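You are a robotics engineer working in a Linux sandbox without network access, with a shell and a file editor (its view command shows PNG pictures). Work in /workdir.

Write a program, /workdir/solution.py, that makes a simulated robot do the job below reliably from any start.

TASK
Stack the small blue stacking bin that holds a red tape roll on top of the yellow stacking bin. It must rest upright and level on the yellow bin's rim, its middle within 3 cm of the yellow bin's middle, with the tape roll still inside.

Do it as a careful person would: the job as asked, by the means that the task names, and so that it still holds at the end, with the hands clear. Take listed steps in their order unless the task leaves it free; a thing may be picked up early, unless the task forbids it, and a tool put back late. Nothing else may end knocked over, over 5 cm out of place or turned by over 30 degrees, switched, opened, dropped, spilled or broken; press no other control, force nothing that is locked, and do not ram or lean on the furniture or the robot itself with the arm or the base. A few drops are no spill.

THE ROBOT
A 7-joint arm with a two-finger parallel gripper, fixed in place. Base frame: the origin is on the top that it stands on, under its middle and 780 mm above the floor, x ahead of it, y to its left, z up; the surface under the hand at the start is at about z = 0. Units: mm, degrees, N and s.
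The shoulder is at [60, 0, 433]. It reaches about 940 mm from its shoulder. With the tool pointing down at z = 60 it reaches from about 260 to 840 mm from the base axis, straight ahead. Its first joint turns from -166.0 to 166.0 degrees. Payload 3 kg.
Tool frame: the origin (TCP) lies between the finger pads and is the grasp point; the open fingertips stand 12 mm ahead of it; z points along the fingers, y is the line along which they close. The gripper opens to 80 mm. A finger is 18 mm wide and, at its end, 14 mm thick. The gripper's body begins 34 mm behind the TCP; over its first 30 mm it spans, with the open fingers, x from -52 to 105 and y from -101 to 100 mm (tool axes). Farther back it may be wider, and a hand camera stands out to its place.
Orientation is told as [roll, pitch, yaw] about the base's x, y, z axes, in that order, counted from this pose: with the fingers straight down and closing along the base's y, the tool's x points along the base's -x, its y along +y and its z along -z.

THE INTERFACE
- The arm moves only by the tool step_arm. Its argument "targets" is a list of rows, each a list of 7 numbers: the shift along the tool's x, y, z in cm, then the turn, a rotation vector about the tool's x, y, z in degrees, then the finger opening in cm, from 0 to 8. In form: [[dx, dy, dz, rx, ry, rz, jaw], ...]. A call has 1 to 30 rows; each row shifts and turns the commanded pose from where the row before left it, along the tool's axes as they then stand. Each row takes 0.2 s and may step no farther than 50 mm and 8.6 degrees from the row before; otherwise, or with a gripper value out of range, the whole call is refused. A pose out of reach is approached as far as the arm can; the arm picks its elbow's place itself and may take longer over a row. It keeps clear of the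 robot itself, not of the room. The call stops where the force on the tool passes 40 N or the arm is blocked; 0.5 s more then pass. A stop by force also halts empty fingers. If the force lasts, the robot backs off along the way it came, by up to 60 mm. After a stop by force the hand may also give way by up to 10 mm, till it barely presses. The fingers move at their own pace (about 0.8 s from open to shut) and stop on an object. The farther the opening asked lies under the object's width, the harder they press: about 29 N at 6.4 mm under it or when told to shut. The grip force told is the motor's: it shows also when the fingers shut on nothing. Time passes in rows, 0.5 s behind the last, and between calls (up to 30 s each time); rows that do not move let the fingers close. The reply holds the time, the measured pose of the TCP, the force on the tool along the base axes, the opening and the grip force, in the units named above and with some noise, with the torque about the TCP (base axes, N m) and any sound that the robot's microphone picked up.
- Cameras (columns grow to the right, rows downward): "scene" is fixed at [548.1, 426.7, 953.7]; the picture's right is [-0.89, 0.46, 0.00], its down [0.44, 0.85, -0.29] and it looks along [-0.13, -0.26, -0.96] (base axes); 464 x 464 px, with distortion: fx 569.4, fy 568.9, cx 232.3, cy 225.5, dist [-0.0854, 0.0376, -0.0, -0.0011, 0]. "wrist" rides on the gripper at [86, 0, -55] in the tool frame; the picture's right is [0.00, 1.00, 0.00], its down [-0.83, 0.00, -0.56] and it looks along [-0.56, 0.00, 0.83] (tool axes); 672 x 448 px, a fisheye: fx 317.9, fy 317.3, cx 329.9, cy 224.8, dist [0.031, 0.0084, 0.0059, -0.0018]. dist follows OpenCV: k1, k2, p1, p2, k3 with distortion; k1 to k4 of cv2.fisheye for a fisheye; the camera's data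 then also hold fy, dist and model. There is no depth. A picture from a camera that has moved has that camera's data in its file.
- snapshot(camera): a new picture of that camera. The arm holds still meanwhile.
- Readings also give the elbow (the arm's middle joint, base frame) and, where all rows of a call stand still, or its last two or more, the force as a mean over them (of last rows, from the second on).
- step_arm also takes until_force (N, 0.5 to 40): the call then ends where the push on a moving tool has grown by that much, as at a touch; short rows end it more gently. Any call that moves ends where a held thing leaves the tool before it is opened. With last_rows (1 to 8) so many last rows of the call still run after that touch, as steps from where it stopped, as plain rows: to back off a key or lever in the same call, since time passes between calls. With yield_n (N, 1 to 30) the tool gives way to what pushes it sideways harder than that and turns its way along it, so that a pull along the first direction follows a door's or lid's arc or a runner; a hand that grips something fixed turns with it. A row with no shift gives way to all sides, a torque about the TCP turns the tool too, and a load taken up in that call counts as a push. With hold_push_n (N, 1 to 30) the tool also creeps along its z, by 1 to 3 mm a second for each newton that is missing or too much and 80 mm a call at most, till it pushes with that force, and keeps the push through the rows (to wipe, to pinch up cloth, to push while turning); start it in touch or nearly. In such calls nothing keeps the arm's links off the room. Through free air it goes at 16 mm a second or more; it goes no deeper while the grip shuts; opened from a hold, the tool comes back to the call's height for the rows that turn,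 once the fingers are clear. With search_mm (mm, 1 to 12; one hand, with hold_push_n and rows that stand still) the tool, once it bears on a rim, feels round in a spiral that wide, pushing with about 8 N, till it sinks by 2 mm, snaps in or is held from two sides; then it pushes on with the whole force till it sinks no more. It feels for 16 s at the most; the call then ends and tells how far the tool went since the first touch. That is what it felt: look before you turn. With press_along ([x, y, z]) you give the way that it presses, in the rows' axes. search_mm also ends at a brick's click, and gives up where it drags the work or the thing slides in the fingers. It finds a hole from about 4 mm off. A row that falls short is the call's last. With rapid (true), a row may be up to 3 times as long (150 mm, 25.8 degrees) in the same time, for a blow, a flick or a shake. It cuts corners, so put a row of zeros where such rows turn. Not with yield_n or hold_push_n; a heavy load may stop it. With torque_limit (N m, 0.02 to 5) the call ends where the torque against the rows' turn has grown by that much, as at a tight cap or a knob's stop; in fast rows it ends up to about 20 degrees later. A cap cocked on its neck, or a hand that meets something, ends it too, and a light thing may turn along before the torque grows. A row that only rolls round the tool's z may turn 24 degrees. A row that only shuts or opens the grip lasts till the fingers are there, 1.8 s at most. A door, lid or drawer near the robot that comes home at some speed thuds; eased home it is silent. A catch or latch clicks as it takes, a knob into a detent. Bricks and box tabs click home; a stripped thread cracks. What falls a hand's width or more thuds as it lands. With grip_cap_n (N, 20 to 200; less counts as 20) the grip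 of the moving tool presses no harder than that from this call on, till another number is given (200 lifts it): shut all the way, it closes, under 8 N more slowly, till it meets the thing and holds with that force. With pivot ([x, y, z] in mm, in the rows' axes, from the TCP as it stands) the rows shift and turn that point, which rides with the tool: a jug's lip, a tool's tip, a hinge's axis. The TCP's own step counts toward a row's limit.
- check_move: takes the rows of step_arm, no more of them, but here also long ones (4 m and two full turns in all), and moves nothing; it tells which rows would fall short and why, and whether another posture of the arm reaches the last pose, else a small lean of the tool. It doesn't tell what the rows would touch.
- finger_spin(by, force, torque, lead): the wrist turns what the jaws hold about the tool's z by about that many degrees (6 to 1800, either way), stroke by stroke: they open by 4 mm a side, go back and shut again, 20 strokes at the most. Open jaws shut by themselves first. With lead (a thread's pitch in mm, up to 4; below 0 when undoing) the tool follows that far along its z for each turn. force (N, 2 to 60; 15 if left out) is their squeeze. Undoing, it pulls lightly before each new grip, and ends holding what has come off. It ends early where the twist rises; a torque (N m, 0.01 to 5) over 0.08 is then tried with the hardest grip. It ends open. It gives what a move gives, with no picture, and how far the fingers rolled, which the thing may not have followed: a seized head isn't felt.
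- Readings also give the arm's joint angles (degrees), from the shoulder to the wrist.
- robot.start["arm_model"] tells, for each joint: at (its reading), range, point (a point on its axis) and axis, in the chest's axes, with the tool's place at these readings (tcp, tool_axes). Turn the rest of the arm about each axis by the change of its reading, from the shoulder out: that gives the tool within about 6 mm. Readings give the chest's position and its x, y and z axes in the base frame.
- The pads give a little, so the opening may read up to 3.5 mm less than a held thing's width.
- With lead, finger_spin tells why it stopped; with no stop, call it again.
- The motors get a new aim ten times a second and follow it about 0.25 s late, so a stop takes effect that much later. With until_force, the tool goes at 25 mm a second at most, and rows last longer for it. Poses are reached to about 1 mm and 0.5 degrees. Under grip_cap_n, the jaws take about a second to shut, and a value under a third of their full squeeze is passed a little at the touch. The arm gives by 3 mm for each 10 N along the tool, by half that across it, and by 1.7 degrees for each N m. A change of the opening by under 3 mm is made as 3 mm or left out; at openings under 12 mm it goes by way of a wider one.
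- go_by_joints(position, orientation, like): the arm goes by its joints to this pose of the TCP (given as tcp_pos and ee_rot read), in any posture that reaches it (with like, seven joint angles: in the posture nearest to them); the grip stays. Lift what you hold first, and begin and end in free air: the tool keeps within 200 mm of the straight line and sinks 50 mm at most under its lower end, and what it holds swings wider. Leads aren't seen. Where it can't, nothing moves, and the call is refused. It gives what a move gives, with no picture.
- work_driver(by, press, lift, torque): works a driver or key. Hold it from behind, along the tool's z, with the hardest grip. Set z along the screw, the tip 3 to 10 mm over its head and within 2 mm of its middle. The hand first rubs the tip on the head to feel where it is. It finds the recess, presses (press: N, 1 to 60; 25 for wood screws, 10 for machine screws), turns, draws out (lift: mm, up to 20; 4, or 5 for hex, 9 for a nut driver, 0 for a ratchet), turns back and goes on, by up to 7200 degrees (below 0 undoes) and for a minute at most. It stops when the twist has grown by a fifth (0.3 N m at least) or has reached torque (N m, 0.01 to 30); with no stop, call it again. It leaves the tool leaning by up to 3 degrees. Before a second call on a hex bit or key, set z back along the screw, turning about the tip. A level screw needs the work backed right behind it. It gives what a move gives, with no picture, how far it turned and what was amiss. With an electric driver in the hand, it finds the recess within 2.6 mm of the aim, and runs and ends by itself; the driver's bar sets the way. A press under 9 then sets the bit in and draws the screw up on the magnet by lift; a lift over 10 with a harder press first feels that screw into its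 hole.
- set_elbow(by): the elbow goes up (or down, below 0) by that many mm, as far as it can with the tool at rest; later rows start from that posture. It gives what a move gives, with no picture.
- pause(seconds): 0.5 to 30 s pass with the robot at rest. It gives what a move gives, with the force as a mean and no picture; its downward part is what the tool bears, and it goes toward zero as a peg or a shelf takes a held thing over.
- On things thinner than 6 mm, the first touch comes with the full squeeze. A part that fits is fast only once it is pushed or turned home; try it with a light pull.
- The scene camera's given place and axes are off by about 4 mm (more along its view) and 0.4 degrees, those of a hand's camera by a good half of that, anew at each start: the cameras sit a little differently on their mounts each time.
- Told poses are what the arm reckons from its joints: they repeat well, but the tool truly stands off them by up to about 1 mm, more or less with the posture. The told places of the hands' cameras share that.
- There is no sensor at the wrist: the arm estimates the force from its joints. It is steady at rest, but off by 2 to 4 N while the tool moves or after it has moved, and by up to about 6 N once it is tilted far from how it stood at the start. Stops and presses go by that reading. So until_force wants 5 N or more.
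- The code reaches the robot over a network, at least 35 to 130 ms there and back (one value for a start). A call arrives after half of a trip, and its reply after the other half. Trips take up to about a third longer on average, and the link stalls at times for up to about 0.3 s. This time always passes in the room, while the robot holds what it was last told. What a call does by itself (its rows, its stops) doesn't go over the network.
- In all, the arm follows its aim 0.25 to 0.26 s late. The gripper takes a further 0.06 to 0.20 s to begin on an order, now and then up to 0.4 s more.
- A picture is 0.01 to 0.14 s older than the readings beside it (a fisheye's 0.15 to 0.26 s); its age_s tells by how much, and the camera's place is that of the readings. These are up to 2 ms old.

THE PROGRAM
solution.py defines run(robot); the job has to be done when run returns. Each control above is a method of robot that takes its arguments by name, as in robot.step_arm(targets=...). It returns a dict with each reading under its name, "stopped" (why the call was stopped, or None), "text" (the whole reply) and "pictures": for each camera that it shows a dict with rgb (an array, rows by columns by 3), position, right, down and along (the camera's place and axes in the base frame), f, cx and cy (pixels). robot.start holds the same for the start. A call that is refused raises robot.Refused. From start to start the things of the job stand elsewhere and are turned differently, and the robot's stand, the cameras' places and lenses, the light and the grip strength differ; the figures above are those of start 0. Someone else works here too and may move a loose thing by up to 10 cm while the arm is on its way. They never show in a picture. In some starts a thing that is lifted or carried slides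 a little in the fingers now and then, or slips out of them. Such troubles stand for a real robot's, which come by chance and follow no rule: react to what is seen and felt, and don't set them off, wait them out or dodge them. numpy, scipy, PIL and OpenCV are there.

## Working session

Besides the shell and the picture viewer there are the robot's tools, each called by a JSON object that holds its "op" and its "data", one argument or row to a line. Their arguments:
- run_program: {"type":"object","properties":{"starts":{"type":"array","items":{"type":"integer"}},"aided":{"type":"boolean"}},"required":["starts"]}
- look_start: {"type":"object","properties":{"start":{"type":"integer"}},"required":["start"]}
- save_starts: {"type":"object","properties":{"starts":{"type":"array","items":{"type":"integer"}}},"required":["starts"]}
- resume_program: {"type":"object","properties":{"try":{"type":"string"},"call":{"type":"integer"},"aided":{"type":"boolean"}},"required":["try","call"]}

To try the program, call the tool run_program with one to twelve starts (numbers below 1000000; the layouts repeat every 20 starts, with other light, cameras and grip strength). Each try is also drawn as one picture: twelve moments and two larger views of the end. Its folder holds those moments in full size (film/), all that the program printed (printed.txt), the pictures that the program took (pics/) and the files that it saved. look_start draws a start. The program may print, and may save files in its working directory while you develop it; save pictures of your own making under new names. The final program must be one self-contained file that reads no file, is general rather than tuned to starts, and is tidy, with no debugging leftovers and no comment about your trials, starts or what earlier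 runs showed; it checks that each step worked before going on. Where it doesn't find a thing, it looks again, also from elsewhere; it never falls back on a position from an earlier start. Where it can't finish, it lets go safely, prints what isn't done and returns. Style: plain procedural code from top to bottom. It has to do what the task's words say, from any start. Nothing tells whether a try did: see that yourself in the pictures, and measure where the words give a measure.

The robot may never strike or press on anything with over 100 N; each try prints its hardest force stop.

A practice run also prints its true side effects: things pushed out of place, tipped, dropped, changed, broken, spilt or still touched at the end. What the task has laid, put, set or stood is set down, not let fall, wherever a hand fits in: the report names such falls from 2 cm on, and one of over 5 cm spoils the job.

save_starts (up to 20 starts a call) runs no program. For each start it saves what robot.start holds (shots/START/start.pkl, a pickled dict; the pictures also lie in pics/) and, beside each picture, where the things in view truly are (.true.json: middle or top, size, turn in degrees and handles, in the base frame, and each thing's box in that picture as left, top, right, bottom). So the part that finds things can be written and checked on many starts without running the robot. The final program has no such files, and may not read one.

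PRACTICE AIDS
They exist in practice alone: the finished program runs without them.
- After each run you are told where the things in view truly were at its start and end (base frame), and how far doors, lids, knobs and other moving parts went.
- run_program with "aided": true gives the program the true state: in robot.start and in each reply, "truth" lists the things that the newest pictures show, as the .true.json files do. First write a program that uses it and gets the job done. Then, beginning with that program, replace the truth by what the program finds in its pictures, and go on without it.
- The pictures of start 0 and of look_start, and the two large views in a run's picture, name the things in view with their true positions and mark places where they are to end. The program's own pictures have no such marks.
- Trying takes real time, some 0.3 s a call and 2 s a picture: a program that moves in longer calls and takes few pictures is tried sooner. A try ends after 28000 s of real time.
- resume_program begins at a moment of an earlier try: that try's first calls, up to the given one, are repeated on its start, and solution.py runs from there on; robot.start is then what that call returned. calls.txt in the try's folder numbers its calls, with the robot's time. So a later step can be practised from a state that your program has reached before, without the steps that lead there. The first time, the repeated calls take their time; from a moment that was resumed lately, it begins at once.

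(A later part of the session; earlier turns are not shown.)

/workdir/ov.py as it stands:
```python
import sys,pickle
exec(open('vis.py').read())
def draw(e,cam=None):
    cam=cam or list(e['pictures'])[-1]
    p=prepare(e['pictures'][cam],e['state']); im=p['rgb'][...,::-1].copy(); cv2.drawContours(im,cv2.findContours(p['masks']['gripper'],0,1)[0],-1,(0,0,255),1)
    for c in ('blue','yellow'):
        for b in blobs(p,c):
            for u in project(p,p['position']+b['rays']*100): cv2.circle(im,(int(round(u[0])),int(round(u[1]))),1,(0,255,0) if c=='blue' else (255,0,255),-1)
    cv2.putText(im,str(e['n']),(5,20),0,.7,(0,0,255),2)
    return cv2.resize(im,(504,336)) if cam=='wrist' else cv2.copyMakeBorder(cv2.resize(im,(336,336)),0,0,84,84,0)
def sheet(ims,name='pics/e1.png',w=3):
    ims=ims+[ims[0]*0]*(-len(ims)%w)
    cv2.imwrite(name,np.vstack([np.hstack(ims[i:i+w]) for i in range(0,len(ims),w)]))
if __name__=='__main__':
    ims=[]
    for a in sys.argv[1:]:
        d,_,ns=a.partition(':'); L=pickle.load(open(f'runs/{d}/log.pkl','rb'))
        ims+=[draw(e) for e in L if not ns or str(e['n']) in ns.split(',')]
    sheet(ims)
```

{"op": "run_program", "data": {
  "starts": [1,2,4,5,7,9,11,14,17,18,19,20],
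  "aided": true
}}

```text
start 1: the program ran to its end; ended at 26 s after 19 calls; force stops 0; side effects: none; picture: runs/007_start1/film.png
truly, at the start (base frame, mm): parts bin middle [628.0, 120.0, 38.0], turned 90.0 degrees; kit bin middle [688.0, 461.0, 38.0], turned -176.0 degrees; tape roll middle [628.0, 120.0, 14.0], turned 90.0 degrees; field coil middle [854.0, 295.0, 172.0], turned 89.0 degrees; field coil middle [855.0, 342.0, 172.0], turned 89.0 degrees; field coil middle [855.0, 389.0, 171.0], turned 90.0 degrees
truly, at the end (base frame, mm): parts bin middle [689.0, 461.0, 113.0], turned -177.0 degrees; kit bin middle [688.0, 461.0, 38.0], turned -176.0 degrees; tape roll middle [689.0, 461.0, 89.0], turned -177.0 degrees; field coil middle [855.0, 483.0, 172.0], turned 91.0 degrees; field coil middle [855.0, 436.0, 172.0], turned 91.0 degrees; field coil middle [854.0, 530.0, 171.0], turned 92.0 degrees; field coil middle [855.0, 389.0, 171.0], turned 90.0 degrees; field coil middle [855.0, 342.0, 172.0], turned 89.0 degrees; field coil middle [854.0, 295.0, 172.0], turned 89.0 degrees; field coil middle [912.0, 482.0, 172.0], turned 89.0 degrees; field coil middle [912.0, 436.0, 172.0], turned 91.0 degrees; field coil middle [912.0, 530.0, 172.0], turned 91.0 degrees; field coil middle [912.0, 389.0, 172.0], turned 91.0 degrees; field coil middle [911.0, 342.0, 172.0], turned 88.0 degrees; field coil middle [912.0, 295.0, 172.0], turned 91.0 degrees; field coil middle [969.0, 482.0, 171.0], turned 91.0 degrees

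start 2: the program ran to its end; ended at 23 s after 19 calls; force stops 0; side effects: none; picture: runs/007_start2/film.png
truly, at the start (base frame, mm): parts bin middle [445.0, 120.0, 38.0], turned 90.0 degrees; kit bin middle [518.0, 406.0, 38.0], turned 109.0 degrees; tape roll middle [445.0, 120.0, 14.0], turned 90.0 degrees
truly, at the end (base frame, mm): parts bin middle [521.0, 404.0, 113.0], turned 109.0 degrees; kit bin middle [518.0, 406.0, 38.0], turned 109.0 degrees; tape roll middle [528.0, 382.0, 89.0], turned 109.0 degrees; field coil middle [855.0, 483.0, 172.0], turned 91.0 degrees; field coil middle [855.0, 436.0, 172.0], turned 91.0 degrees; field coil middle [854.0, 530.0, 171.0], turned 92.0 degrees; field coil middle [855.0, 389.0, 171.0], turned 90.0 degrees; field coil middle [855.0, 342.0, 172.0], turned 89.0 degrees; field coil middle [854.0, 295.0, 172.0], turned 89.0 degrees

start 4: the program ran to its end; ended at 24 s after 19 calls; force stops 0; side effects: none; picture: runs/007_start4/film.png
truly, at the start (base frame, mm): parts bin middle [470.0, 287.0, 38.0], turned 0.0 degrees; kit bin middle [718.0, 211.0, 38.0], turned 7.0 degrees; tape roll middle [80.0, 237.0, 10.0], turned 0.0 degrees; copper coil middle [-2.0, 352.0, 8.0], turned 4.0 degrees; copper coil middle [1.0, 452.0, 8.0], turned 0.0 degrees; tape roll middle [470.0, 287.0, 14.0], turned 0.0 degrees; copper coil middle [2.0, 551.0, 8.0], turned -3.0 degrees; tape roll middle [-50.0, 187.0, 10.0], turned 0.0 degrees; copper coil middle [1.0, 651.0, 8.0], turned -4.0 degrees
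truly, at the end (base frame, mm): parts bin middle [718.0, 210.0, 113.0], turned 7.0 degrees; kit bin middle [718.0, 211.0, 38.0], turned 7.0 degrees; tape roll middle [718.0, 210.0, 89.0], turned 7.0 degrees

start 5: the program ran to its end; ended at 23 s after 19 calls; force stops 0; side effects: none; picture: runs/007_start5/film.png
truly, at the start (base frame, mm): parts bin middle [488.0, 233.0, 38.0], turned 135.0 degrees; kit bin middle [342.0, 394.0, 38.0], turned 37.0 degrees; tape roll middle [488.0, 233.0, 14.0], turned 135.0 degrees
truly, at the end (base frame, mm): parts bin middle [342.0, 391.0, 113.0], turned -143.0 degrees; kit bin middle [342.0, 394.0, 38.0], turned 37.0 degrees; tape roll middle [342.0, 391.0, 89.0], turned -143.0 degrees; field coil middle [576.0, 634.0, 172.0], turned 134.0 degrees; field coil middle [608.0, 600.0, 172.0], turned 134.0 degrees; field coil middle [542.0, 667.0, 171.0], turned 135.0 degrees; field coil middle [509.0, 701.0, 172.0], turned 136.0 degrees; field coil middle [476.0, 734.0, 172.0], turned 135.0 degrees; field coil middle [615.0, 674.0, 172.0], turned 133.0 degrees; field coil middle [648.0, 641.0, 172.0], turned 136.0 degrees; field coil middle [583.0, 707.0, 172.0], turned 136.0 degrees; field coil middle [442.0, 767.0, 171.0], turned 137.0 degrees; field coil middle [549.0, 741.0, 172.0], turned 136.0 degrees; field coil middle [516.0, 773.0, 172.0], turned 134.0 degrees; field coil middle [656.0, 714.0, 171.0], turned 133.0 degrees; field coil middle [688.0, 681.0, 172.0], turned 135.0 degrees

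start 7: the program ran to its end; ended at 25 s after 19 calls; force stops 0; side effects: none; picture: runs/007_start7/film.png
truly, at the start (base frame, mm): parts bin middle [500.0, 235.0, 38.0], turned 90.0 degrees; kit bin middle [306.0, 483.0, 38.0], turned 78.0 degrees; tape roll middle [500.0, 235.0, 14.0], turned 90.0 degrees
truly, at the end (base frame, mm): parts bin middle [305.0, 482.0, 113.0], turned 78.0 degrees; kit bin middle [306.0, 483.0, 38.0], turned 78.0 degrees; tape roll middle [305.0, 482.0, 89.0], turned 78.0 degrees

start 9: the program ran to its end; ended at 27 s after 19 calls; force stops 0; side effects: none; picture: runs/007_start9/film.png
truly, at the start (base frame, mm): parts bin middle [470.0, 292.0, 38.0], turned 0.0 degrees; kit bin middle [844.0, 60.0, 38.0], turned 154.0 degrees; tape roll middle [470.0, 292.0, 14.0], turned 0.0 degrees; tape roll middle [80.0, 242.0, 10.0], turned 0.0 degrees; copper coil middle [-2.0, 352.0, 8.0], turned 4.0 degrees
truly, at the end (base frame, mm): parts bin middle [848.0, 59.0, 113.0], turned -26.0 degrees; kit bin middle [844.0, 60.0, 38.0], turned 154.0 degrees; tape roll middle [848.0, 60.0, 89.0], turned -26.0 degrees; field coil middle [786.0, -205.0, 172.0], turned 1.0 degrees; field coil middle [832.0, -205.0, 172.0], turned 0.0 degrees; field coil middle [739.0, -205.0, 171.0], turned 0.0 degrees; field coil middle [880.0, -204.0, 171.0], turned 2.0 degrees; field coil middle [691.0, -205.0, 172.0], turned -1.0 degrees; field coil middle [645.0, -204.0, 172.0], turned -1.0 degrees; field coil middle [691.0, -262.0, 172.0], turned -2.0 degrees; field coil middle [645.0, -262.0, 172.0], turned 1.0 degrees

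start 11: the program ran to its end; ended at 22 s after 19 calls; force stops 0; side effects: none; picture: runs/007_start11/film.png
truly, at the start (base frame, mm): parts bin middle [543.0, 120.0, 38.0], turned 90.0 degrees; kit bin middle [434.0, 407.0, 38.0], turned 172.0 degrees; tape roll middle [543.0, 120.0, 14.0], turned 90.0 degrees; field coil middle [804.0, 295.0, 172.0], turned 89.0 degrees; field coil middle [805.0, 341.0, 172.0], turned 89.0 degrees
truly, at the end (base frame, mm): parts bin middle [432.0, 409.0, 113.0], turned 173.0 degrees; kit bin middle [434.0, 407.0, 38.0], turned 172.0 degrees; tape roll middle [432.0, 409.0, 89.0], turned 173.0 degrees; field coil middle [805.0, 389.0, 171.0], turned 90.0 degrees; field coil middle [805.0, 436.0, 172.0], turned 91.0 degrees; field coil middle [805.0, 341.0, 172.0], turned 89.0 degrees; field coil middle [805.0, 482.0, 172.0], turned 90.0 degrees; field coil middle [804.0, 295.0, 172.0], turned 89.0 degrees; field coil middle [804.0, 530.0, 171.0], turned 92.0 degrees; field coil middle [862.0, 388.0, 172.0], turned 91.0 degrees; field coil middle [862.0, 436.0, 172.0], turned 91.0 degrees; field coil middle [862.0, 341.0, 172.0], turned 88.0 degrees; field coil middle [862.0, 482.0, 172.0], turned 89.0 degrees; field coil middle [862.0, 295.0, 172.0], turned 91.0 degrees; field coil middle [862.0, 530.0, 172.0], turned 91.0 degrees

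start 14: the program ran to its end; ended at 26 s after 19 calls; force stops 0; side effects: none; picture: runs/007_start14/film.png
truly, at the start (base frame, mm): parts bin middle [550.0, 59.0, 38.0], turned 90.0 degrees; kit bin middle [600.0, 443.0, 38.0], turned 113.0 degrees
truly, at the end (base frame, mm): parts bin middle [599.0, 442.0, 113.0], turned 113.0 degrees; kit bin middle [600.0, 443.0, 38.0], turned 113.0 degrees; tape roll middle [599.0, 442.0, 89.0], turned 113.0 degrees; field coil middle [854.0, 530.0, 171.0], turned 92.0 degrees; field coil middle [855.0, 483.0, 172.0], turned 91.0 degrees; field coil middle [855.0, 436.0, 172.0], turned 91.0 degrees; field coil middle [855.0, 389.0, 171.0], turned 90.0 degrees; field coil middle [855.0, 342.0, 172.0], turned 89.0 degrees; field coil middle [912.0, 482.0, 172.0], turned 89.0 degrees; field coil middle [912.0, 530.0, 172.0], turned 91.0 degrees; field coil middle [912.0, 436.0, 172.0], turned 91.0 degrees; field coil middle [854.0, 295.0, 172.0], turned 89.0 degrees; field coil middle [912.0, 389.0, 172.0], turned 91.0 degrees; field coil middle [911.0, 342.0, 172.0], turned 88.0 degrees; field coil middle [969.0, 482.0, 171.0], turned 91.0 degrees; field coil middle [969.0, 530.0, 172.0], turned 91.0 degrees

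start 17: the program ran to its end; ended at 26 s after 19 calls; force stops 0; side effects: none; picture: runs/007_start17/film.png
truly, at the start (base frame, mm): parts bin middle [315.0, 414.0, 38.0], turned 135.0 degrees; kit bin middle [84.0, 750.0, 38.0], turned -119.0 degrees
truly, at the end (base frame, mm): parts bin middle [86.0, 751.0, 113.0], turned -119.0 degrees; kit bin middle [84.0, 750.0, 38.0], turned -119.0 degrees; tape roll middle [86.0, 751.0, 89.0], turned -119.0 degrees; field coil middle [265.0, 943.0, 171.0], turned 137.0 degrees; field coil middle [299.0, 910.0, 172.0], turned 135.0 degrees; field coil middle [332.0, 878.0, 172.0], turned 136.0 degrees; field coil middle [365.0, 844.0, 171.0], turned 135.0 degrees; field coil middle [399.0, 811.0, 172.0], turned 134.0 degrees; field coil middle [339.0, 950.0, 172.0], turned 134.0 degrees; field coil middle [305.0, 984.0, 172.0], turned 136.0 degrees; field coil middle [431.0, 777.0, 172.0], turned 134.0 degrees; field coil middle [372.0, 918.0, 172.0], turned 136.0 degrees

start 18: the program ran to its end; ended at 30 s after 20 calls; force stops 0; side effects: none; picture: runs/007_start18/film.png
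truly, at the start (base frame, mm): parts bin middle [240.0, 467.0, 38.0], turned 135.0 degrees; kit bin middle [2.0, 688.0, 38.0], turned -3.0 degrees; tape roll middle [551.0, 227.0, 10.0], turned 135.0 degrees; tape roll middle [240.0, 467.0, 14.0], turned 135.0 degrees; tape roll middle [678.0, 170.0, 10.0], turned 135.0 degrees; lacing cord cone middle [742.0, 389.0, 68.0], turned 135.0 degrees; copper coil middle [424.0, -73.0, 8.0], turned 139.0 degrees
truly, at the end (base frame, mm): parts bin middle [-3.0, 690.0, 113.0], turned -5.0 degrees; kit bin middle [2.0, 688.0, 38.0], turned -3.0 degrees; tape roll middle [-3.0, 690.0, 89.0], turned -5.0 degrees; field coil middle [261.0, 878.0, 172.0], turned 136.0 degrees; field coil middle [228.0, 910.0, 172.0], turned 135.0 degrees; field coil middle [294.0, 844.0, 171.0], turned 135.0 degrees; field coil middle [194.0, 943.0, 171.0], turned 137.0 degrees; field coil middle [328.0, 811.0, 172.0], turned 134.0 degrees; field coil middle [360.0, 777.0, 172.0], turned 134.0 degrees; field coil middle [301.0, 918.0, 172.0], turned 136.0 degrees; field coil middle [269.0, 950.0, 172.0], turned 134.0 degrees; field coil middle [335.0, 884.0, 172.0], turned 136.0 degrees; field coil middle [235.0, 984.0, 172.0], turned 136.0 degrees; field coil middle [368.0, 850.0, 172.0], turned 133.0 degrees; field coil middle [401.0, 818.0, 172.0], turned 136.0 degrees; field coil middle [342.0, 957.0, 172.0], turned 136.0 degrees

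start 19: the program ran to its end; ended at 27 s after 19 calls; force stops 0; side effects: none; picture: runs/007_start19/film.png
truly, at the start (base frame, mm): parts bin middle [635.0, 120.0, 38.0], turned 90.0 degrees; kit bin middle [508.0, 481.0, 38.0], turned 11.0 degrees; tape roll middle [635.0, 120.0, 14.0], turned 90.0 degrees; field coil middle [854.0, 295.0, 172.0], turned 89.0 degrees; field coil middle [855.0, 342.0, 172.0], turned 89.0 degrees; field coil middle [855.0, 389.0, 171.0], turned 90.0 degrees; field coil middle [855.0, 436.0, 172.0], turned 91.0 degrees; field coil middle [912.0, 295.0, 172.0], turned 91.0 degrees
truly, at the end (base frame, mm): parts bin middle [511.0, 481.0, 113.0], turned 10.0 degrees; kit bin middle [508.0, 481.0, 38.0], turned 11.0 degrees; tape roll middle [511.0, 481.0, 89.0], turned 10.0 degrees; field coil middle [855.0, 483.0, 172.0], turned 91.0 degrees; field coil middle [854.0, 530.0, 171.0], turned 92.0 degrees; field coil middle [855.0, 436.0, 172.0], turned 91.0 degrees; field coil middle [855.0, 389.0, 171.0], turned 90.0 degrees; field coil middle [855.0, 342.0, 172.0], turned 89.0 degrees; field coil middle [912.0, 482.0, 172.0], turned 89.0 degrees; field coil middle [912.0, 530.0, 172.0], turned 91.0 degrees; field coil middle [854.0, 295.0, 172.0], turned 89.0 degrees; field coil middle [912.0, 436.0, 172.0], turned 91.0 degrees; field coil middle [912.0, 389.0, 172.0], turned 91.0 degrees; field coil middle [911.0, 342.0, 172.0], turned 88.0 degrees; field coil middle [912.0, 295.0, 172.0], turned 91.0 degrees; field coil middle [969.0, 482.0, 171.0], turned 91.0 degrees

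start 20: the program ran to its end; ended at 24 s after 19 calls; force stops 0; side effects: none; picture: runs/007_start20/film.png
truly, at the start (base frame, mm): parts bin middle [370.0, 219.0, 38.0], turned 0.0 degrees; kit bin middle [616.0, 168.0, 38.0], turned 156.0 degrees; field coil middle [545.0, -204.0, 172.0], turned -1.0 degrees; field coil middle [591.0, -205.0, 172.0], turned -1.0 degrees; field coil middle [545.0, -262.0, 172.0], turned 1.0 degrees; field coil middle [639.0, -205.0, 171.0], turned 0.0 degrees; field coil middle [591.0, -262.0, 172.0], turned -2.0 degrees; field coil middle [638.0, -262.0, 172.0], turned 1.0 degrees; field coil middle [686.0, -205.0, 172.0], turned 1.0 degrees; field coil middle [545.0, -318.0, 172.0], turned 0.0 degrees; field coil middle [591.0, -319.0, 171.0], turned -2.0 degrees; field coil middle [686.0, -262.0, 172.0], turned 1.0 degrees; field coil middle [732.0, -205.0, 172.0], turned 0.0 degrees; field coil middle [638.0, -319.0, 172.0], turned 0.0 degrees; field coil middle [544.0, -376.0, 172.0], turned -1.0 degrees; field coil middle [732.0, -262.0, 172.0], turned -1.0 degrees
truly, at the end (base frame, mm): parts bin middle [620.0, 167.0, 113.0], turned -24.0 degrees; kit bin middle [616.0, 168.0, 38.0], turned 156.0 degrees; tape roll middle [620.0, 167.0, 89.0], turned -25.0 degrees; field coil middle [545.0, -204.0, 172.0], turned -1.0 degrees
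```

```bash
cd /workdir; cut -c1-200 runs/007_start2/dev.txt | sed -n '9,22p';  cut -c1-200 runs/007_start18/dev.txt | sed -n '9,24p'; grep touch runs/007*/dev.txt | grep -v STOP; python3 ov.py 007_start2:7,9,11,13 007_start18:12,14 007_start1:11 007_start9:11 007_start4:11
```

```text
#5 step_arm n5 t7.8 [444 183 52] [-0 0 -0] w39.9 g0 F[1 -1 2] q[28 36 -0 144 11 1 18]
#6 step_arm n1 t9.0 [444 183 52] [0 0 -0] w3.8 g21 F[2 -1 1] q[28 36 -0 144 11 1 17] |blue [445 118 38] y90 t0 |tape [445 118 14] y90 t0
#7 snapshot wrist
#8 step_arm n8 t11.4 [444 183 158] [0 -0 -1] w3.8 g21 F[1 1 -3] q[34 15 -7 151 8 14 21] |blue [445 118 134] y89 t1 |tape [443 94 110] y89 t1
#9 snapshot wrist |tape [443 95 110] y89 t1
#10 step_arm n11 t14.3 [464 409 156] [-0 -0 18] w3.8 g21 F[2 1 -2] q[48 31 -2 121 2 28 26] |blue [487 348 132] y108 t0 |tape [494 326 108] y109 t0
#11 snapshot wrist |tape [493 326 108] y109 t0
   FIT peek yellow [519 404 38] yaw 108.9 tilt 0.0 c0.26 m0.74 o0.00 d0.39 ERR -1.9 -0.9 -0.5 yaw -0.1 tilt 0.0
#12 step_arm n4 t16.6 [499 466 157] [0 0 19] w3.8 g21 F[1 1 -2] q[48 39 -1 106 2 36 26] |blue [522 405 134] y109 t0 |tape [528 382 109] y109 t0
#13 snapshot wrist |blue [521 405 134] y109 t0
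#14 step_arm n4 t18.1 [499 466 139] [0 0 19] w3.8 g20 F[1 0 -1] q[48 41 -1 105 2 34 27] |blue [521 404 116] y109 t0 |tape [528 382 91] y109 t0
#15 step_arm n13 t20.0 [498 466 136] [-0 0 19] w3.8 g21 F[1 0 -2] q[48 41 -1 105 2 34 27] |blue [521 405 113] y109 t0 |tape [528 382 89] y109 t0 STOP stopped in row 6: the force on the tool changed by
touch 8.80000000000004 [0.9, 0.5, -2.5]
#16 step_arm n1 t21.2 [498 466 136] [-0 0 19] w39.9 g0 F[1 1 -0] q[48 41 -1 105 2 34 27] |blue [521 404 113] y109 t0
   FIT pre blue [241 465 37] yaw 135.0 tilt 0.0 c0.12 m0.91 o0.00 d0.70 ERR -2.3 0.5 -0.5 yaw -0.0 tilt 0.0
#6 step_arm n6 t12.9 [195 510 52] [-0 0 -135] w40.0 g0 F[-1 2 1] q[56 44 15 123 -36 17 -124]
#7 step_arm n1 t14.1 [195 510 52] [-0 0 -135] w3.8 g44 F[-0 2 1] q[56 44 15 123 -36 17 -124] |blue [243 465 38] y135 t0 |tape [243 465 14] y135 t0
#8 snapshot wrist
#9 step_arm n8 t16.4 [195 512 157] [-0 0 -135] w3.8 g44 F[0 1 -3] q[48 29 25 130 -27 26 -131] |blue [243 467 143] y135 t0 |tape [243 467 119] y135 t0
#10 snapshot wrist |blue [242 466 143] y135 t0 |tape [242 467 119] y135 t0
#11 step_arm n24 t21.9 [22 643 156] [-0 0 87] w3.8 g44 F[-0 -0 -3] q[93 39 1 104 -1 37 7] |blue [-43 644 142] y-3 t1 |tape [-43 644 118] y-3 t1
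#12 snapshot wrist
   FIT peek yellow [-3 691 38] yaw -4.5 tilt 0.0 c0.21 m0.86 o0.00 d0.44 ERR -5.2 3.1 -0.5 yaw -1.5 tilt 0.0
#13 step_arm n3 t23.2 [61 686 156] [0 0 85] w3.8 g44 F[-2 1 -2] q[91 45 -1 93 2 42 4] |blue [-4 689 142] y-5 t0 |tape [-4 689 118] y-4 t0
#14 snapshot wrist
#15 step_arm n3 t24.6 [62 687 139] [0 0 85] w3.8 g44 F[-1 0 -2] q[91 47 -1 92 1 40 4] |blue [-3 690 125] y-5 t0 |tape [-3 690 101] y-4 t0
#16 step_arm n13 t27.6 [62 687 127] [0 -0 85] w3.8 g44 F[-0 1 -1] q[91 49 -1 92 1 39 4] |blue [-3 690 113] y-5 t0 |tape [-3 690 89] y-4 t0 STOP stopped in row 12: the force on the tool changed by as m
touch 0.10000000000005116 [-0.1, 1.4, -1.2]
#17 step_arm n1 t28.6 [62 687 127] [0 -0 85] w39.7 g0 F[-0 1 0] q[91 49 -1 92 1 39 4] |tape [-3 690 89] y-5 t0
#18 step_arm n4 t30.0 [62 685 279] [-0 -0 85] w39.7 g0 F[-0 2 -1] q[90 33 0 94 -0 53 4]
runs/007_start1/dev.txt:touch 0.7000000000000313 [-0.8, -3.1, 0.6]
runs/007_start11/dev.txt:touch 0.6000000000000227 [-1.7, -0.7, 0.5]
runs/007_start14/dev.txt:touch 0.4000000000000483 [0.2, -0.5, -1.3]
runs/007_start17/dev.txt:touch 0.300000000000054 [0.9, -0.7, -2.8]
runs/007_start18/dev.txt:touch 0.10000000000005116 [-0.1, 1.4, -1.2]
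runs/007_start19/dev.txt:touch 0.3000000000000398 [-0.4, -1.1, 0.1]
runs/007_start2/dev.txt:touch 8.80000000000004 [0.9, 0.5, -2.5]
runs/007_start20/dev.txt:touch 0.3000000000000398 [-0.9, 1.3, -0.6]
runs/007_start4/dev.txt:touch 0.09999999999999432 [0.7, -1.3, -4.1]
runs/007_start5/dev.txt:touch -0.49999999999995737 [0.1, -0.1, -4.4]
runs/007_start7/dev.txt:touch 0.8000000000000256 [-1.2, -0.6, -0.3]
runs/007_start9/dev.txt:touch -0.29999999999999716 [-2.9, 0.6, -1.0]
```

View /workdir/pics/e1.png

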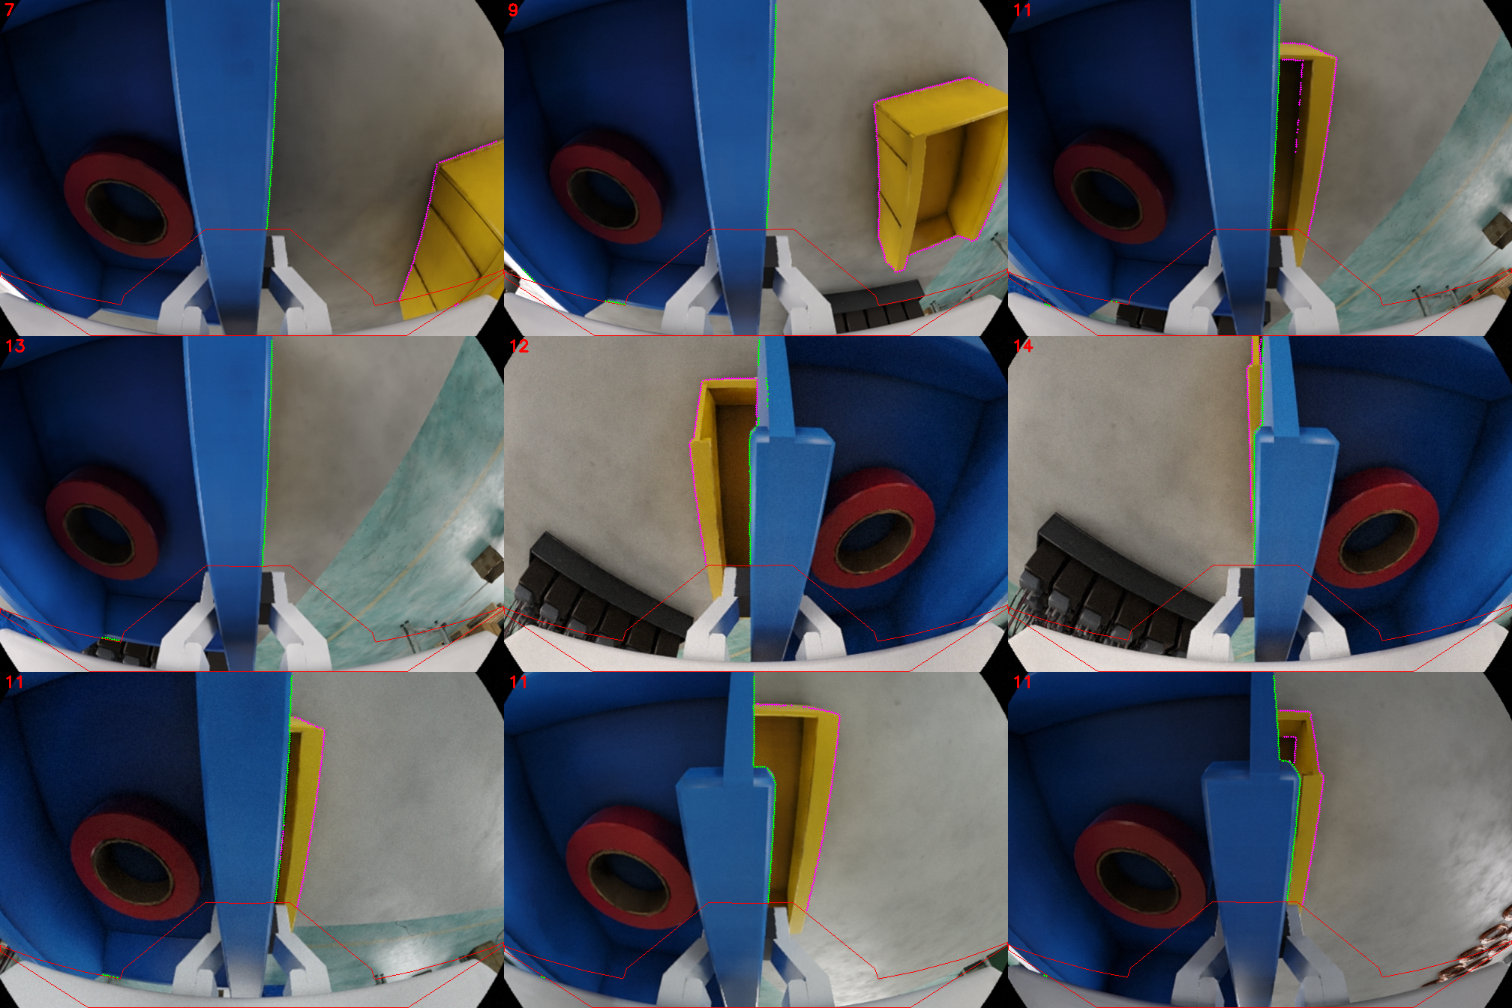

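```bash
cd /workdir && ls && cat vis.py
```

```text
act.py
c1.py
cam.py
look.py
motion.py
ov.py
pics
r1.py
runs
shim.py
shots
solution.py
start0
t1.py
t2.py
t3.py
t4.py
vis.py
import itertools

import cv2
import numpy as np
from scipy.ndimage import map_coordinates
from scipy.spatial.transform import Rotation

# A bin's frame: origin under its middle, x across, y from the low front to the back, z up.
HEIGHT = 75.0
UP = np.array([0.0, 0.0, 1.0])


def bin_corners(half_width, half_length):
    side = [(half_width, half_length, HEIGHT), (half_width, 34 - half_length, HEIGHT),
            (half_width - 3, -half_length, 40), (half_width - 3, 18 - half_length, 0),
            (half_width - 3, half_length, 0)]
    return np.array([(s * x, y, z) for s in (-1, 1) for x, y, z in side], float)


CORNERS = {"blue": bin_corners(70, 110), "yellow": bin_corners(68, 120)}
PAIRS = np.array(list(itertools.combinations(range(10), 2)))


def pose(position=(0, 0, 0), yaw=0.0):
    T = np.eye(4)
    T[:3, :3] = Rotation.from_euler("z", yaw, degrees=True).as_matrix()
    T[:3, 3] = position
    return T


def apply(T, points):
    return np.asarray(points, float) @ T[:3, :3].T + T[:3, 3]


def wrap(angle):
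    return (angle + 180) % 360 - 180


def yaw_of(T):
    return np.degrees(np.arctan2(T[1, 0] - T[0, 1], T[0, 0] + T[1, 1]))


def tilt_of(T):
    return np.degrees(np.arccos(np.clip(T[2, 2], -1, 1)))


def middle(T):
    return apply(T, [0, 0, HEIGHT / 2])


def project(pic, points):
    d = np.asarray(points, float) - pic["position"]
    x, y, z = d @ pic["right"], d @ pic["down"], d @ pic["along"]
    k = pic["dist"]
    if pic["model"] == "fisheye":
        r = np.maximum(np.hypot(x, y), 1e-9)
        a = np.minimum(np.arctan2(r, z), 1.6)
        scale = a * np.polyval([k[3], k[2], k[1], k[0], 1], a * a) / r
        u, v = x * scale, y * scale
    else:
        x, y = x / np.maximum(z, 1), y / np.maximum(z, 1)
        r2 = np.minimum(x * x + y * y, 1.0)
        scale = np.polyval([k[4], k[1], k[0], 1], r2)
        u = x * scale + 2 * k[2] * x * y + k[3] * (r2 + 2 * x * x)
        v = y * scale + 2 * k[3] * x * y + k[2] * (r2 + 2 * y * y)
    return np.stack([pic["f"] * u + pic["cx"], pic["fy"] * v + pic["cy"]], -1)


def rays(pic, pixels):
    K = np.array([[pic["f"], 0, pic["cx"]], [0, pic["fy"], pic["cy"]], [0, 0, 1]])
    undistort = cv2.fisheye.undistortPoints if pic["model"] == "fisheye" else cv2.undistortPoints
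    n = undistort(np.ascontiguousarray(pixels, float).reshape(-1, 1, 2), K, np.asarray(pic["dist"], float)).reshape(-1, 2)
    d = n[:, :1] * pic["right"] + n[:, 1:] * pic["down"] + pic["along"]
    return d / np.linalg.norm(d, axis=1, keepdims=True)


def at_height(pic, directions, z):
    return pic["position"] + directions * ((z - pic["position"][2]) / np.minimum(directions[:, 2:], -1e-3))


def sample(image, pixels):
    return map_coordinates(image, [pixels[..., 1], pixels[..., 0]], order=1, mode="nearest")


def in_view(pic, pixels, margin=4):
    h, w = pic["rgb"].shape[:2]
    u, v = pixels[..., 0], pixels[..., 1]
    inside = (u > margin) & (u < w - 1 - margin) & (v > margin) & (v < h - 1 - margin)
    if pic["model"] == "fisheye":
        inside &= np.hypot(u - pic["cx"], v - pic["cy"]) < 1.05 * pic["f"]
    return inside


def hand_pose(state):
    """The hand's frame: origin at the TCP, z up the fingers, y along the jaws, the camera towards -x."""
    T = pose(state["tcp_pos"])
    T[:3, :3] = Rotation.from_euler("xyz", state["ee_rot"], degrees=True).as_matrix()
    return T


def gripper_mask(pic, state):
    """The pixels that the fingers and the gripper's body cover, with a margin."""
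    mask = np.zeros(pic["rgb"].shape[:2], np.uint8)
    if np.linalg.norm(pic["position"] - state["tcp_pos"]) > 150:
        return mask
    half = state["grip_width"] / 2
    parts = [[(x, side * (half + y), z) for x in (-9, 13) for y, z in ((-4, -12), (16, -12), (42, 22), (42, 45), (-4, 45))]
             for side in (-1, 1)]
    parts += [[(x, y + dy, 31) for x in (-22, 300) for dy in (0, 20)] for y in range(-110, 110, 20)]
    for part in parts:
        pixels = project(pic, apply(hand_pose(state), part)).astype(np.int32)
        cv2.fillConvexPoly(mask, cv2.convexHull(pixels), 1)
    return mask


def prepare(pic, state):
    """The picture with its colour cast taken out and a mask for each colour of the job."""
    image = cv2.GaussianBlur(pic["rgb"].astype(np.float32), (0, 0), 0.7)
    some = image.reshape(-1, 3)[::7]
    high, low = some.max(1), some.min(1)
    grey = some[(high > 40) & (high < 245) & (high - low < 0.28 * high)]
    if len(grey) > 500:
        image /= np.median(grey / grey.mean(1, keepdims=True), 0)
    hue, sat, val = cv2.split(cv2.cvtColor(image / 255, cv2.COLOR_RGB2HSV))
    masks = {"blue": (hue > 195) & (hue < 245) & (sat > 0.4) & (val > 0.05),
             "yellow": (hue > 25) & (hue < 70) & (sat > 0.5) & (val > 0.12),
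             "red": ((hue > 325) | (hue < 12)) & (sat > 0.45) & (val > 0.06)}
    masks = {name: cv2.morphologyEx(m.astype(np.uint8), cv2.MORPH_OPEN, np.ones((2, 2), np.uint8))
             for name, m in masks.items()}
    masks["gripper"] = gripper_mask(pic, state)
    return {**pic, "image": image, "masks": masks}


def blobs(pic, colour):
    """Patches of a colour: each with its place, its area in mm^2 and the rays to its sharp outline."""
    r, g, b = cv2.split(pic["image"])
    strength = b - r if colour == "blue" else (r + g) / 2 - b
    mask = pic["masks"][colour] | (pic["masks"]["red"] if colour == "blue" else 0)
    mask = cv2.morphologyEx(mask, cv2.MORPH_CLOSE, np.ones((3, 3), np.uint8))
    found = []
    for contour in cv2.findContours(mask, cv2.RETR_EXTERNAL, cv2.CHAIN_APPROX_NONE)[0]:
        if cv2.contourArea(contour) < 150:
            continue
        points = contour[:, 0].astype(float)
        flat = at_height(pic, rays(pic, points), 55)[:, :2]
        moments = cv2.moments(flat.astype(np.float32))
        if moments["m00"] < 200 or np.ptp(flat, axis=0).max() > 3000:
            continue
        tangent = np.roll(points, -3, 0) - np.roll(points, 3, 0)
        outward = np.c_[-tangent[:, 1], tangent[:, 0]] / np.maximum(np.hypot(*tangent.T), 1e-6)[:, None]
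        offsets = np.arange(-3.5, 3.1, 0.5)
        profile = sample(strength, points[:, None] + offsets[:, None] * outward[:, None])
        fall = np.maximum(-np.diff(profile, axis=1), 0)
        weight = fall ** 3 + 1e-9
        edge = points + (weight @ (offsets[1:] - 0.25) / weight.sum(1))[:, None] * outward
        sharp = in_view(pic, edge) & (fall.max(1) > 0.06 * np.abs(profile[:, 0]) + 1)
        sharp &= sample(pic["masks"]["gripper"].astype(np.float32), edge) < 0.3
        if colour == "yellow":
            sharp &= sample(pic["masks"]["blue"].astype(np.float32), edge + 4 * outward) < 0.3
        if sharp.sum() > 10:
            found.append({"place": np.array([moments["m10"], moments["m01"]]) / moments["m00"],
                          "area": moments["m00"], "contour": contour, "rays": rays(pic, edge[sharp][::3])})
    return found


def outline_error(T, corners, views):
    """How far (in pixels, from close by in about mm) each outline ray passes outside (+) or inside (-) of the bin's hull."""
    errors = []
    for pic, directions in views:
        v = apply(T, corners) - pic["position"]
        normals = np.cross(v[PAIRS[:, 0]], v[PAIRS[:, 1]])
        normals /= np.maximum(np.linalg.norm(normals, axis=1, keepdims=True), 1e-9)
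        normals = np.vstack([normals, -normals])
        normals = normals[(normals @ v.T).max(1) < 1e-6]
        unit = min(pic["f"], 0.9 * np.linalg.norm(apply(T, [0, 0, HEIGHT]) - pic["position"]))
        errors.append((directions @ normals.T).max(1) * unit if len(normals) else np.full(len(directions), -99.0))
    return np.concatenate(errors)


def nudged(T, change):
    """T shifted (mm) and turned about its middle (rotation vector, 1 = 0.01 rad)."""
    turn = Rotation.from_rotvec(change[3:] / 100).as_matrix()
    centre = middle(T)
    result = np.eye(4)
    result[:3, :3] = turn @ T[:3, :3]
    result[:3, 3] = centre + turn @ (T[:3, 3] - centre) + change[:3]
    return result


def fit_outline(T, corners, views, free, scales=(30, 15, 8, 4, 2, 1.5)):
    """Moves the bin until its hull fits the outlines. Outline inside the hull counts little: it may be hidden there."""
    for scale in scales:
        for _ in range(3):
            error = outline_error(T, corners, views)
            J = np.stack([outline_error(nudged(T, 0.1 * np.eye(6)[k]), corners, views) - error for k in free], 1) / 0.1
            weight = 1 / (1 + (error / scale) ** 2)
            weight = np.where(error < 0, weight ** 2, weight)
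            H = J.T @ (J * weight[:, None])
            change = np.zeros(6)
            change[free] = -np.linalg.solve(H + 0.05 * np.eye(len(free)), J.T @ (weight * error))
            T = nudged(T, change * min(1, 40 / (np.abs(change).max() + 1e-9)))
    error = outline_error(T, corners, views)
    cost = np.mean(np.where(error < 0, 1 - 1 / (1 + (error / 2) ** 2), np.log1p((error / 2) ** 2)))
    return {"pose": T, "cost": cost, "matched": np.mean(np.abs(error) < 2.5), "outside": np.mean(error > 4),
            "doubt": 1 / np.sqrt(np.linalg.eigvalsh(H)[0] + 1e-6)}
```

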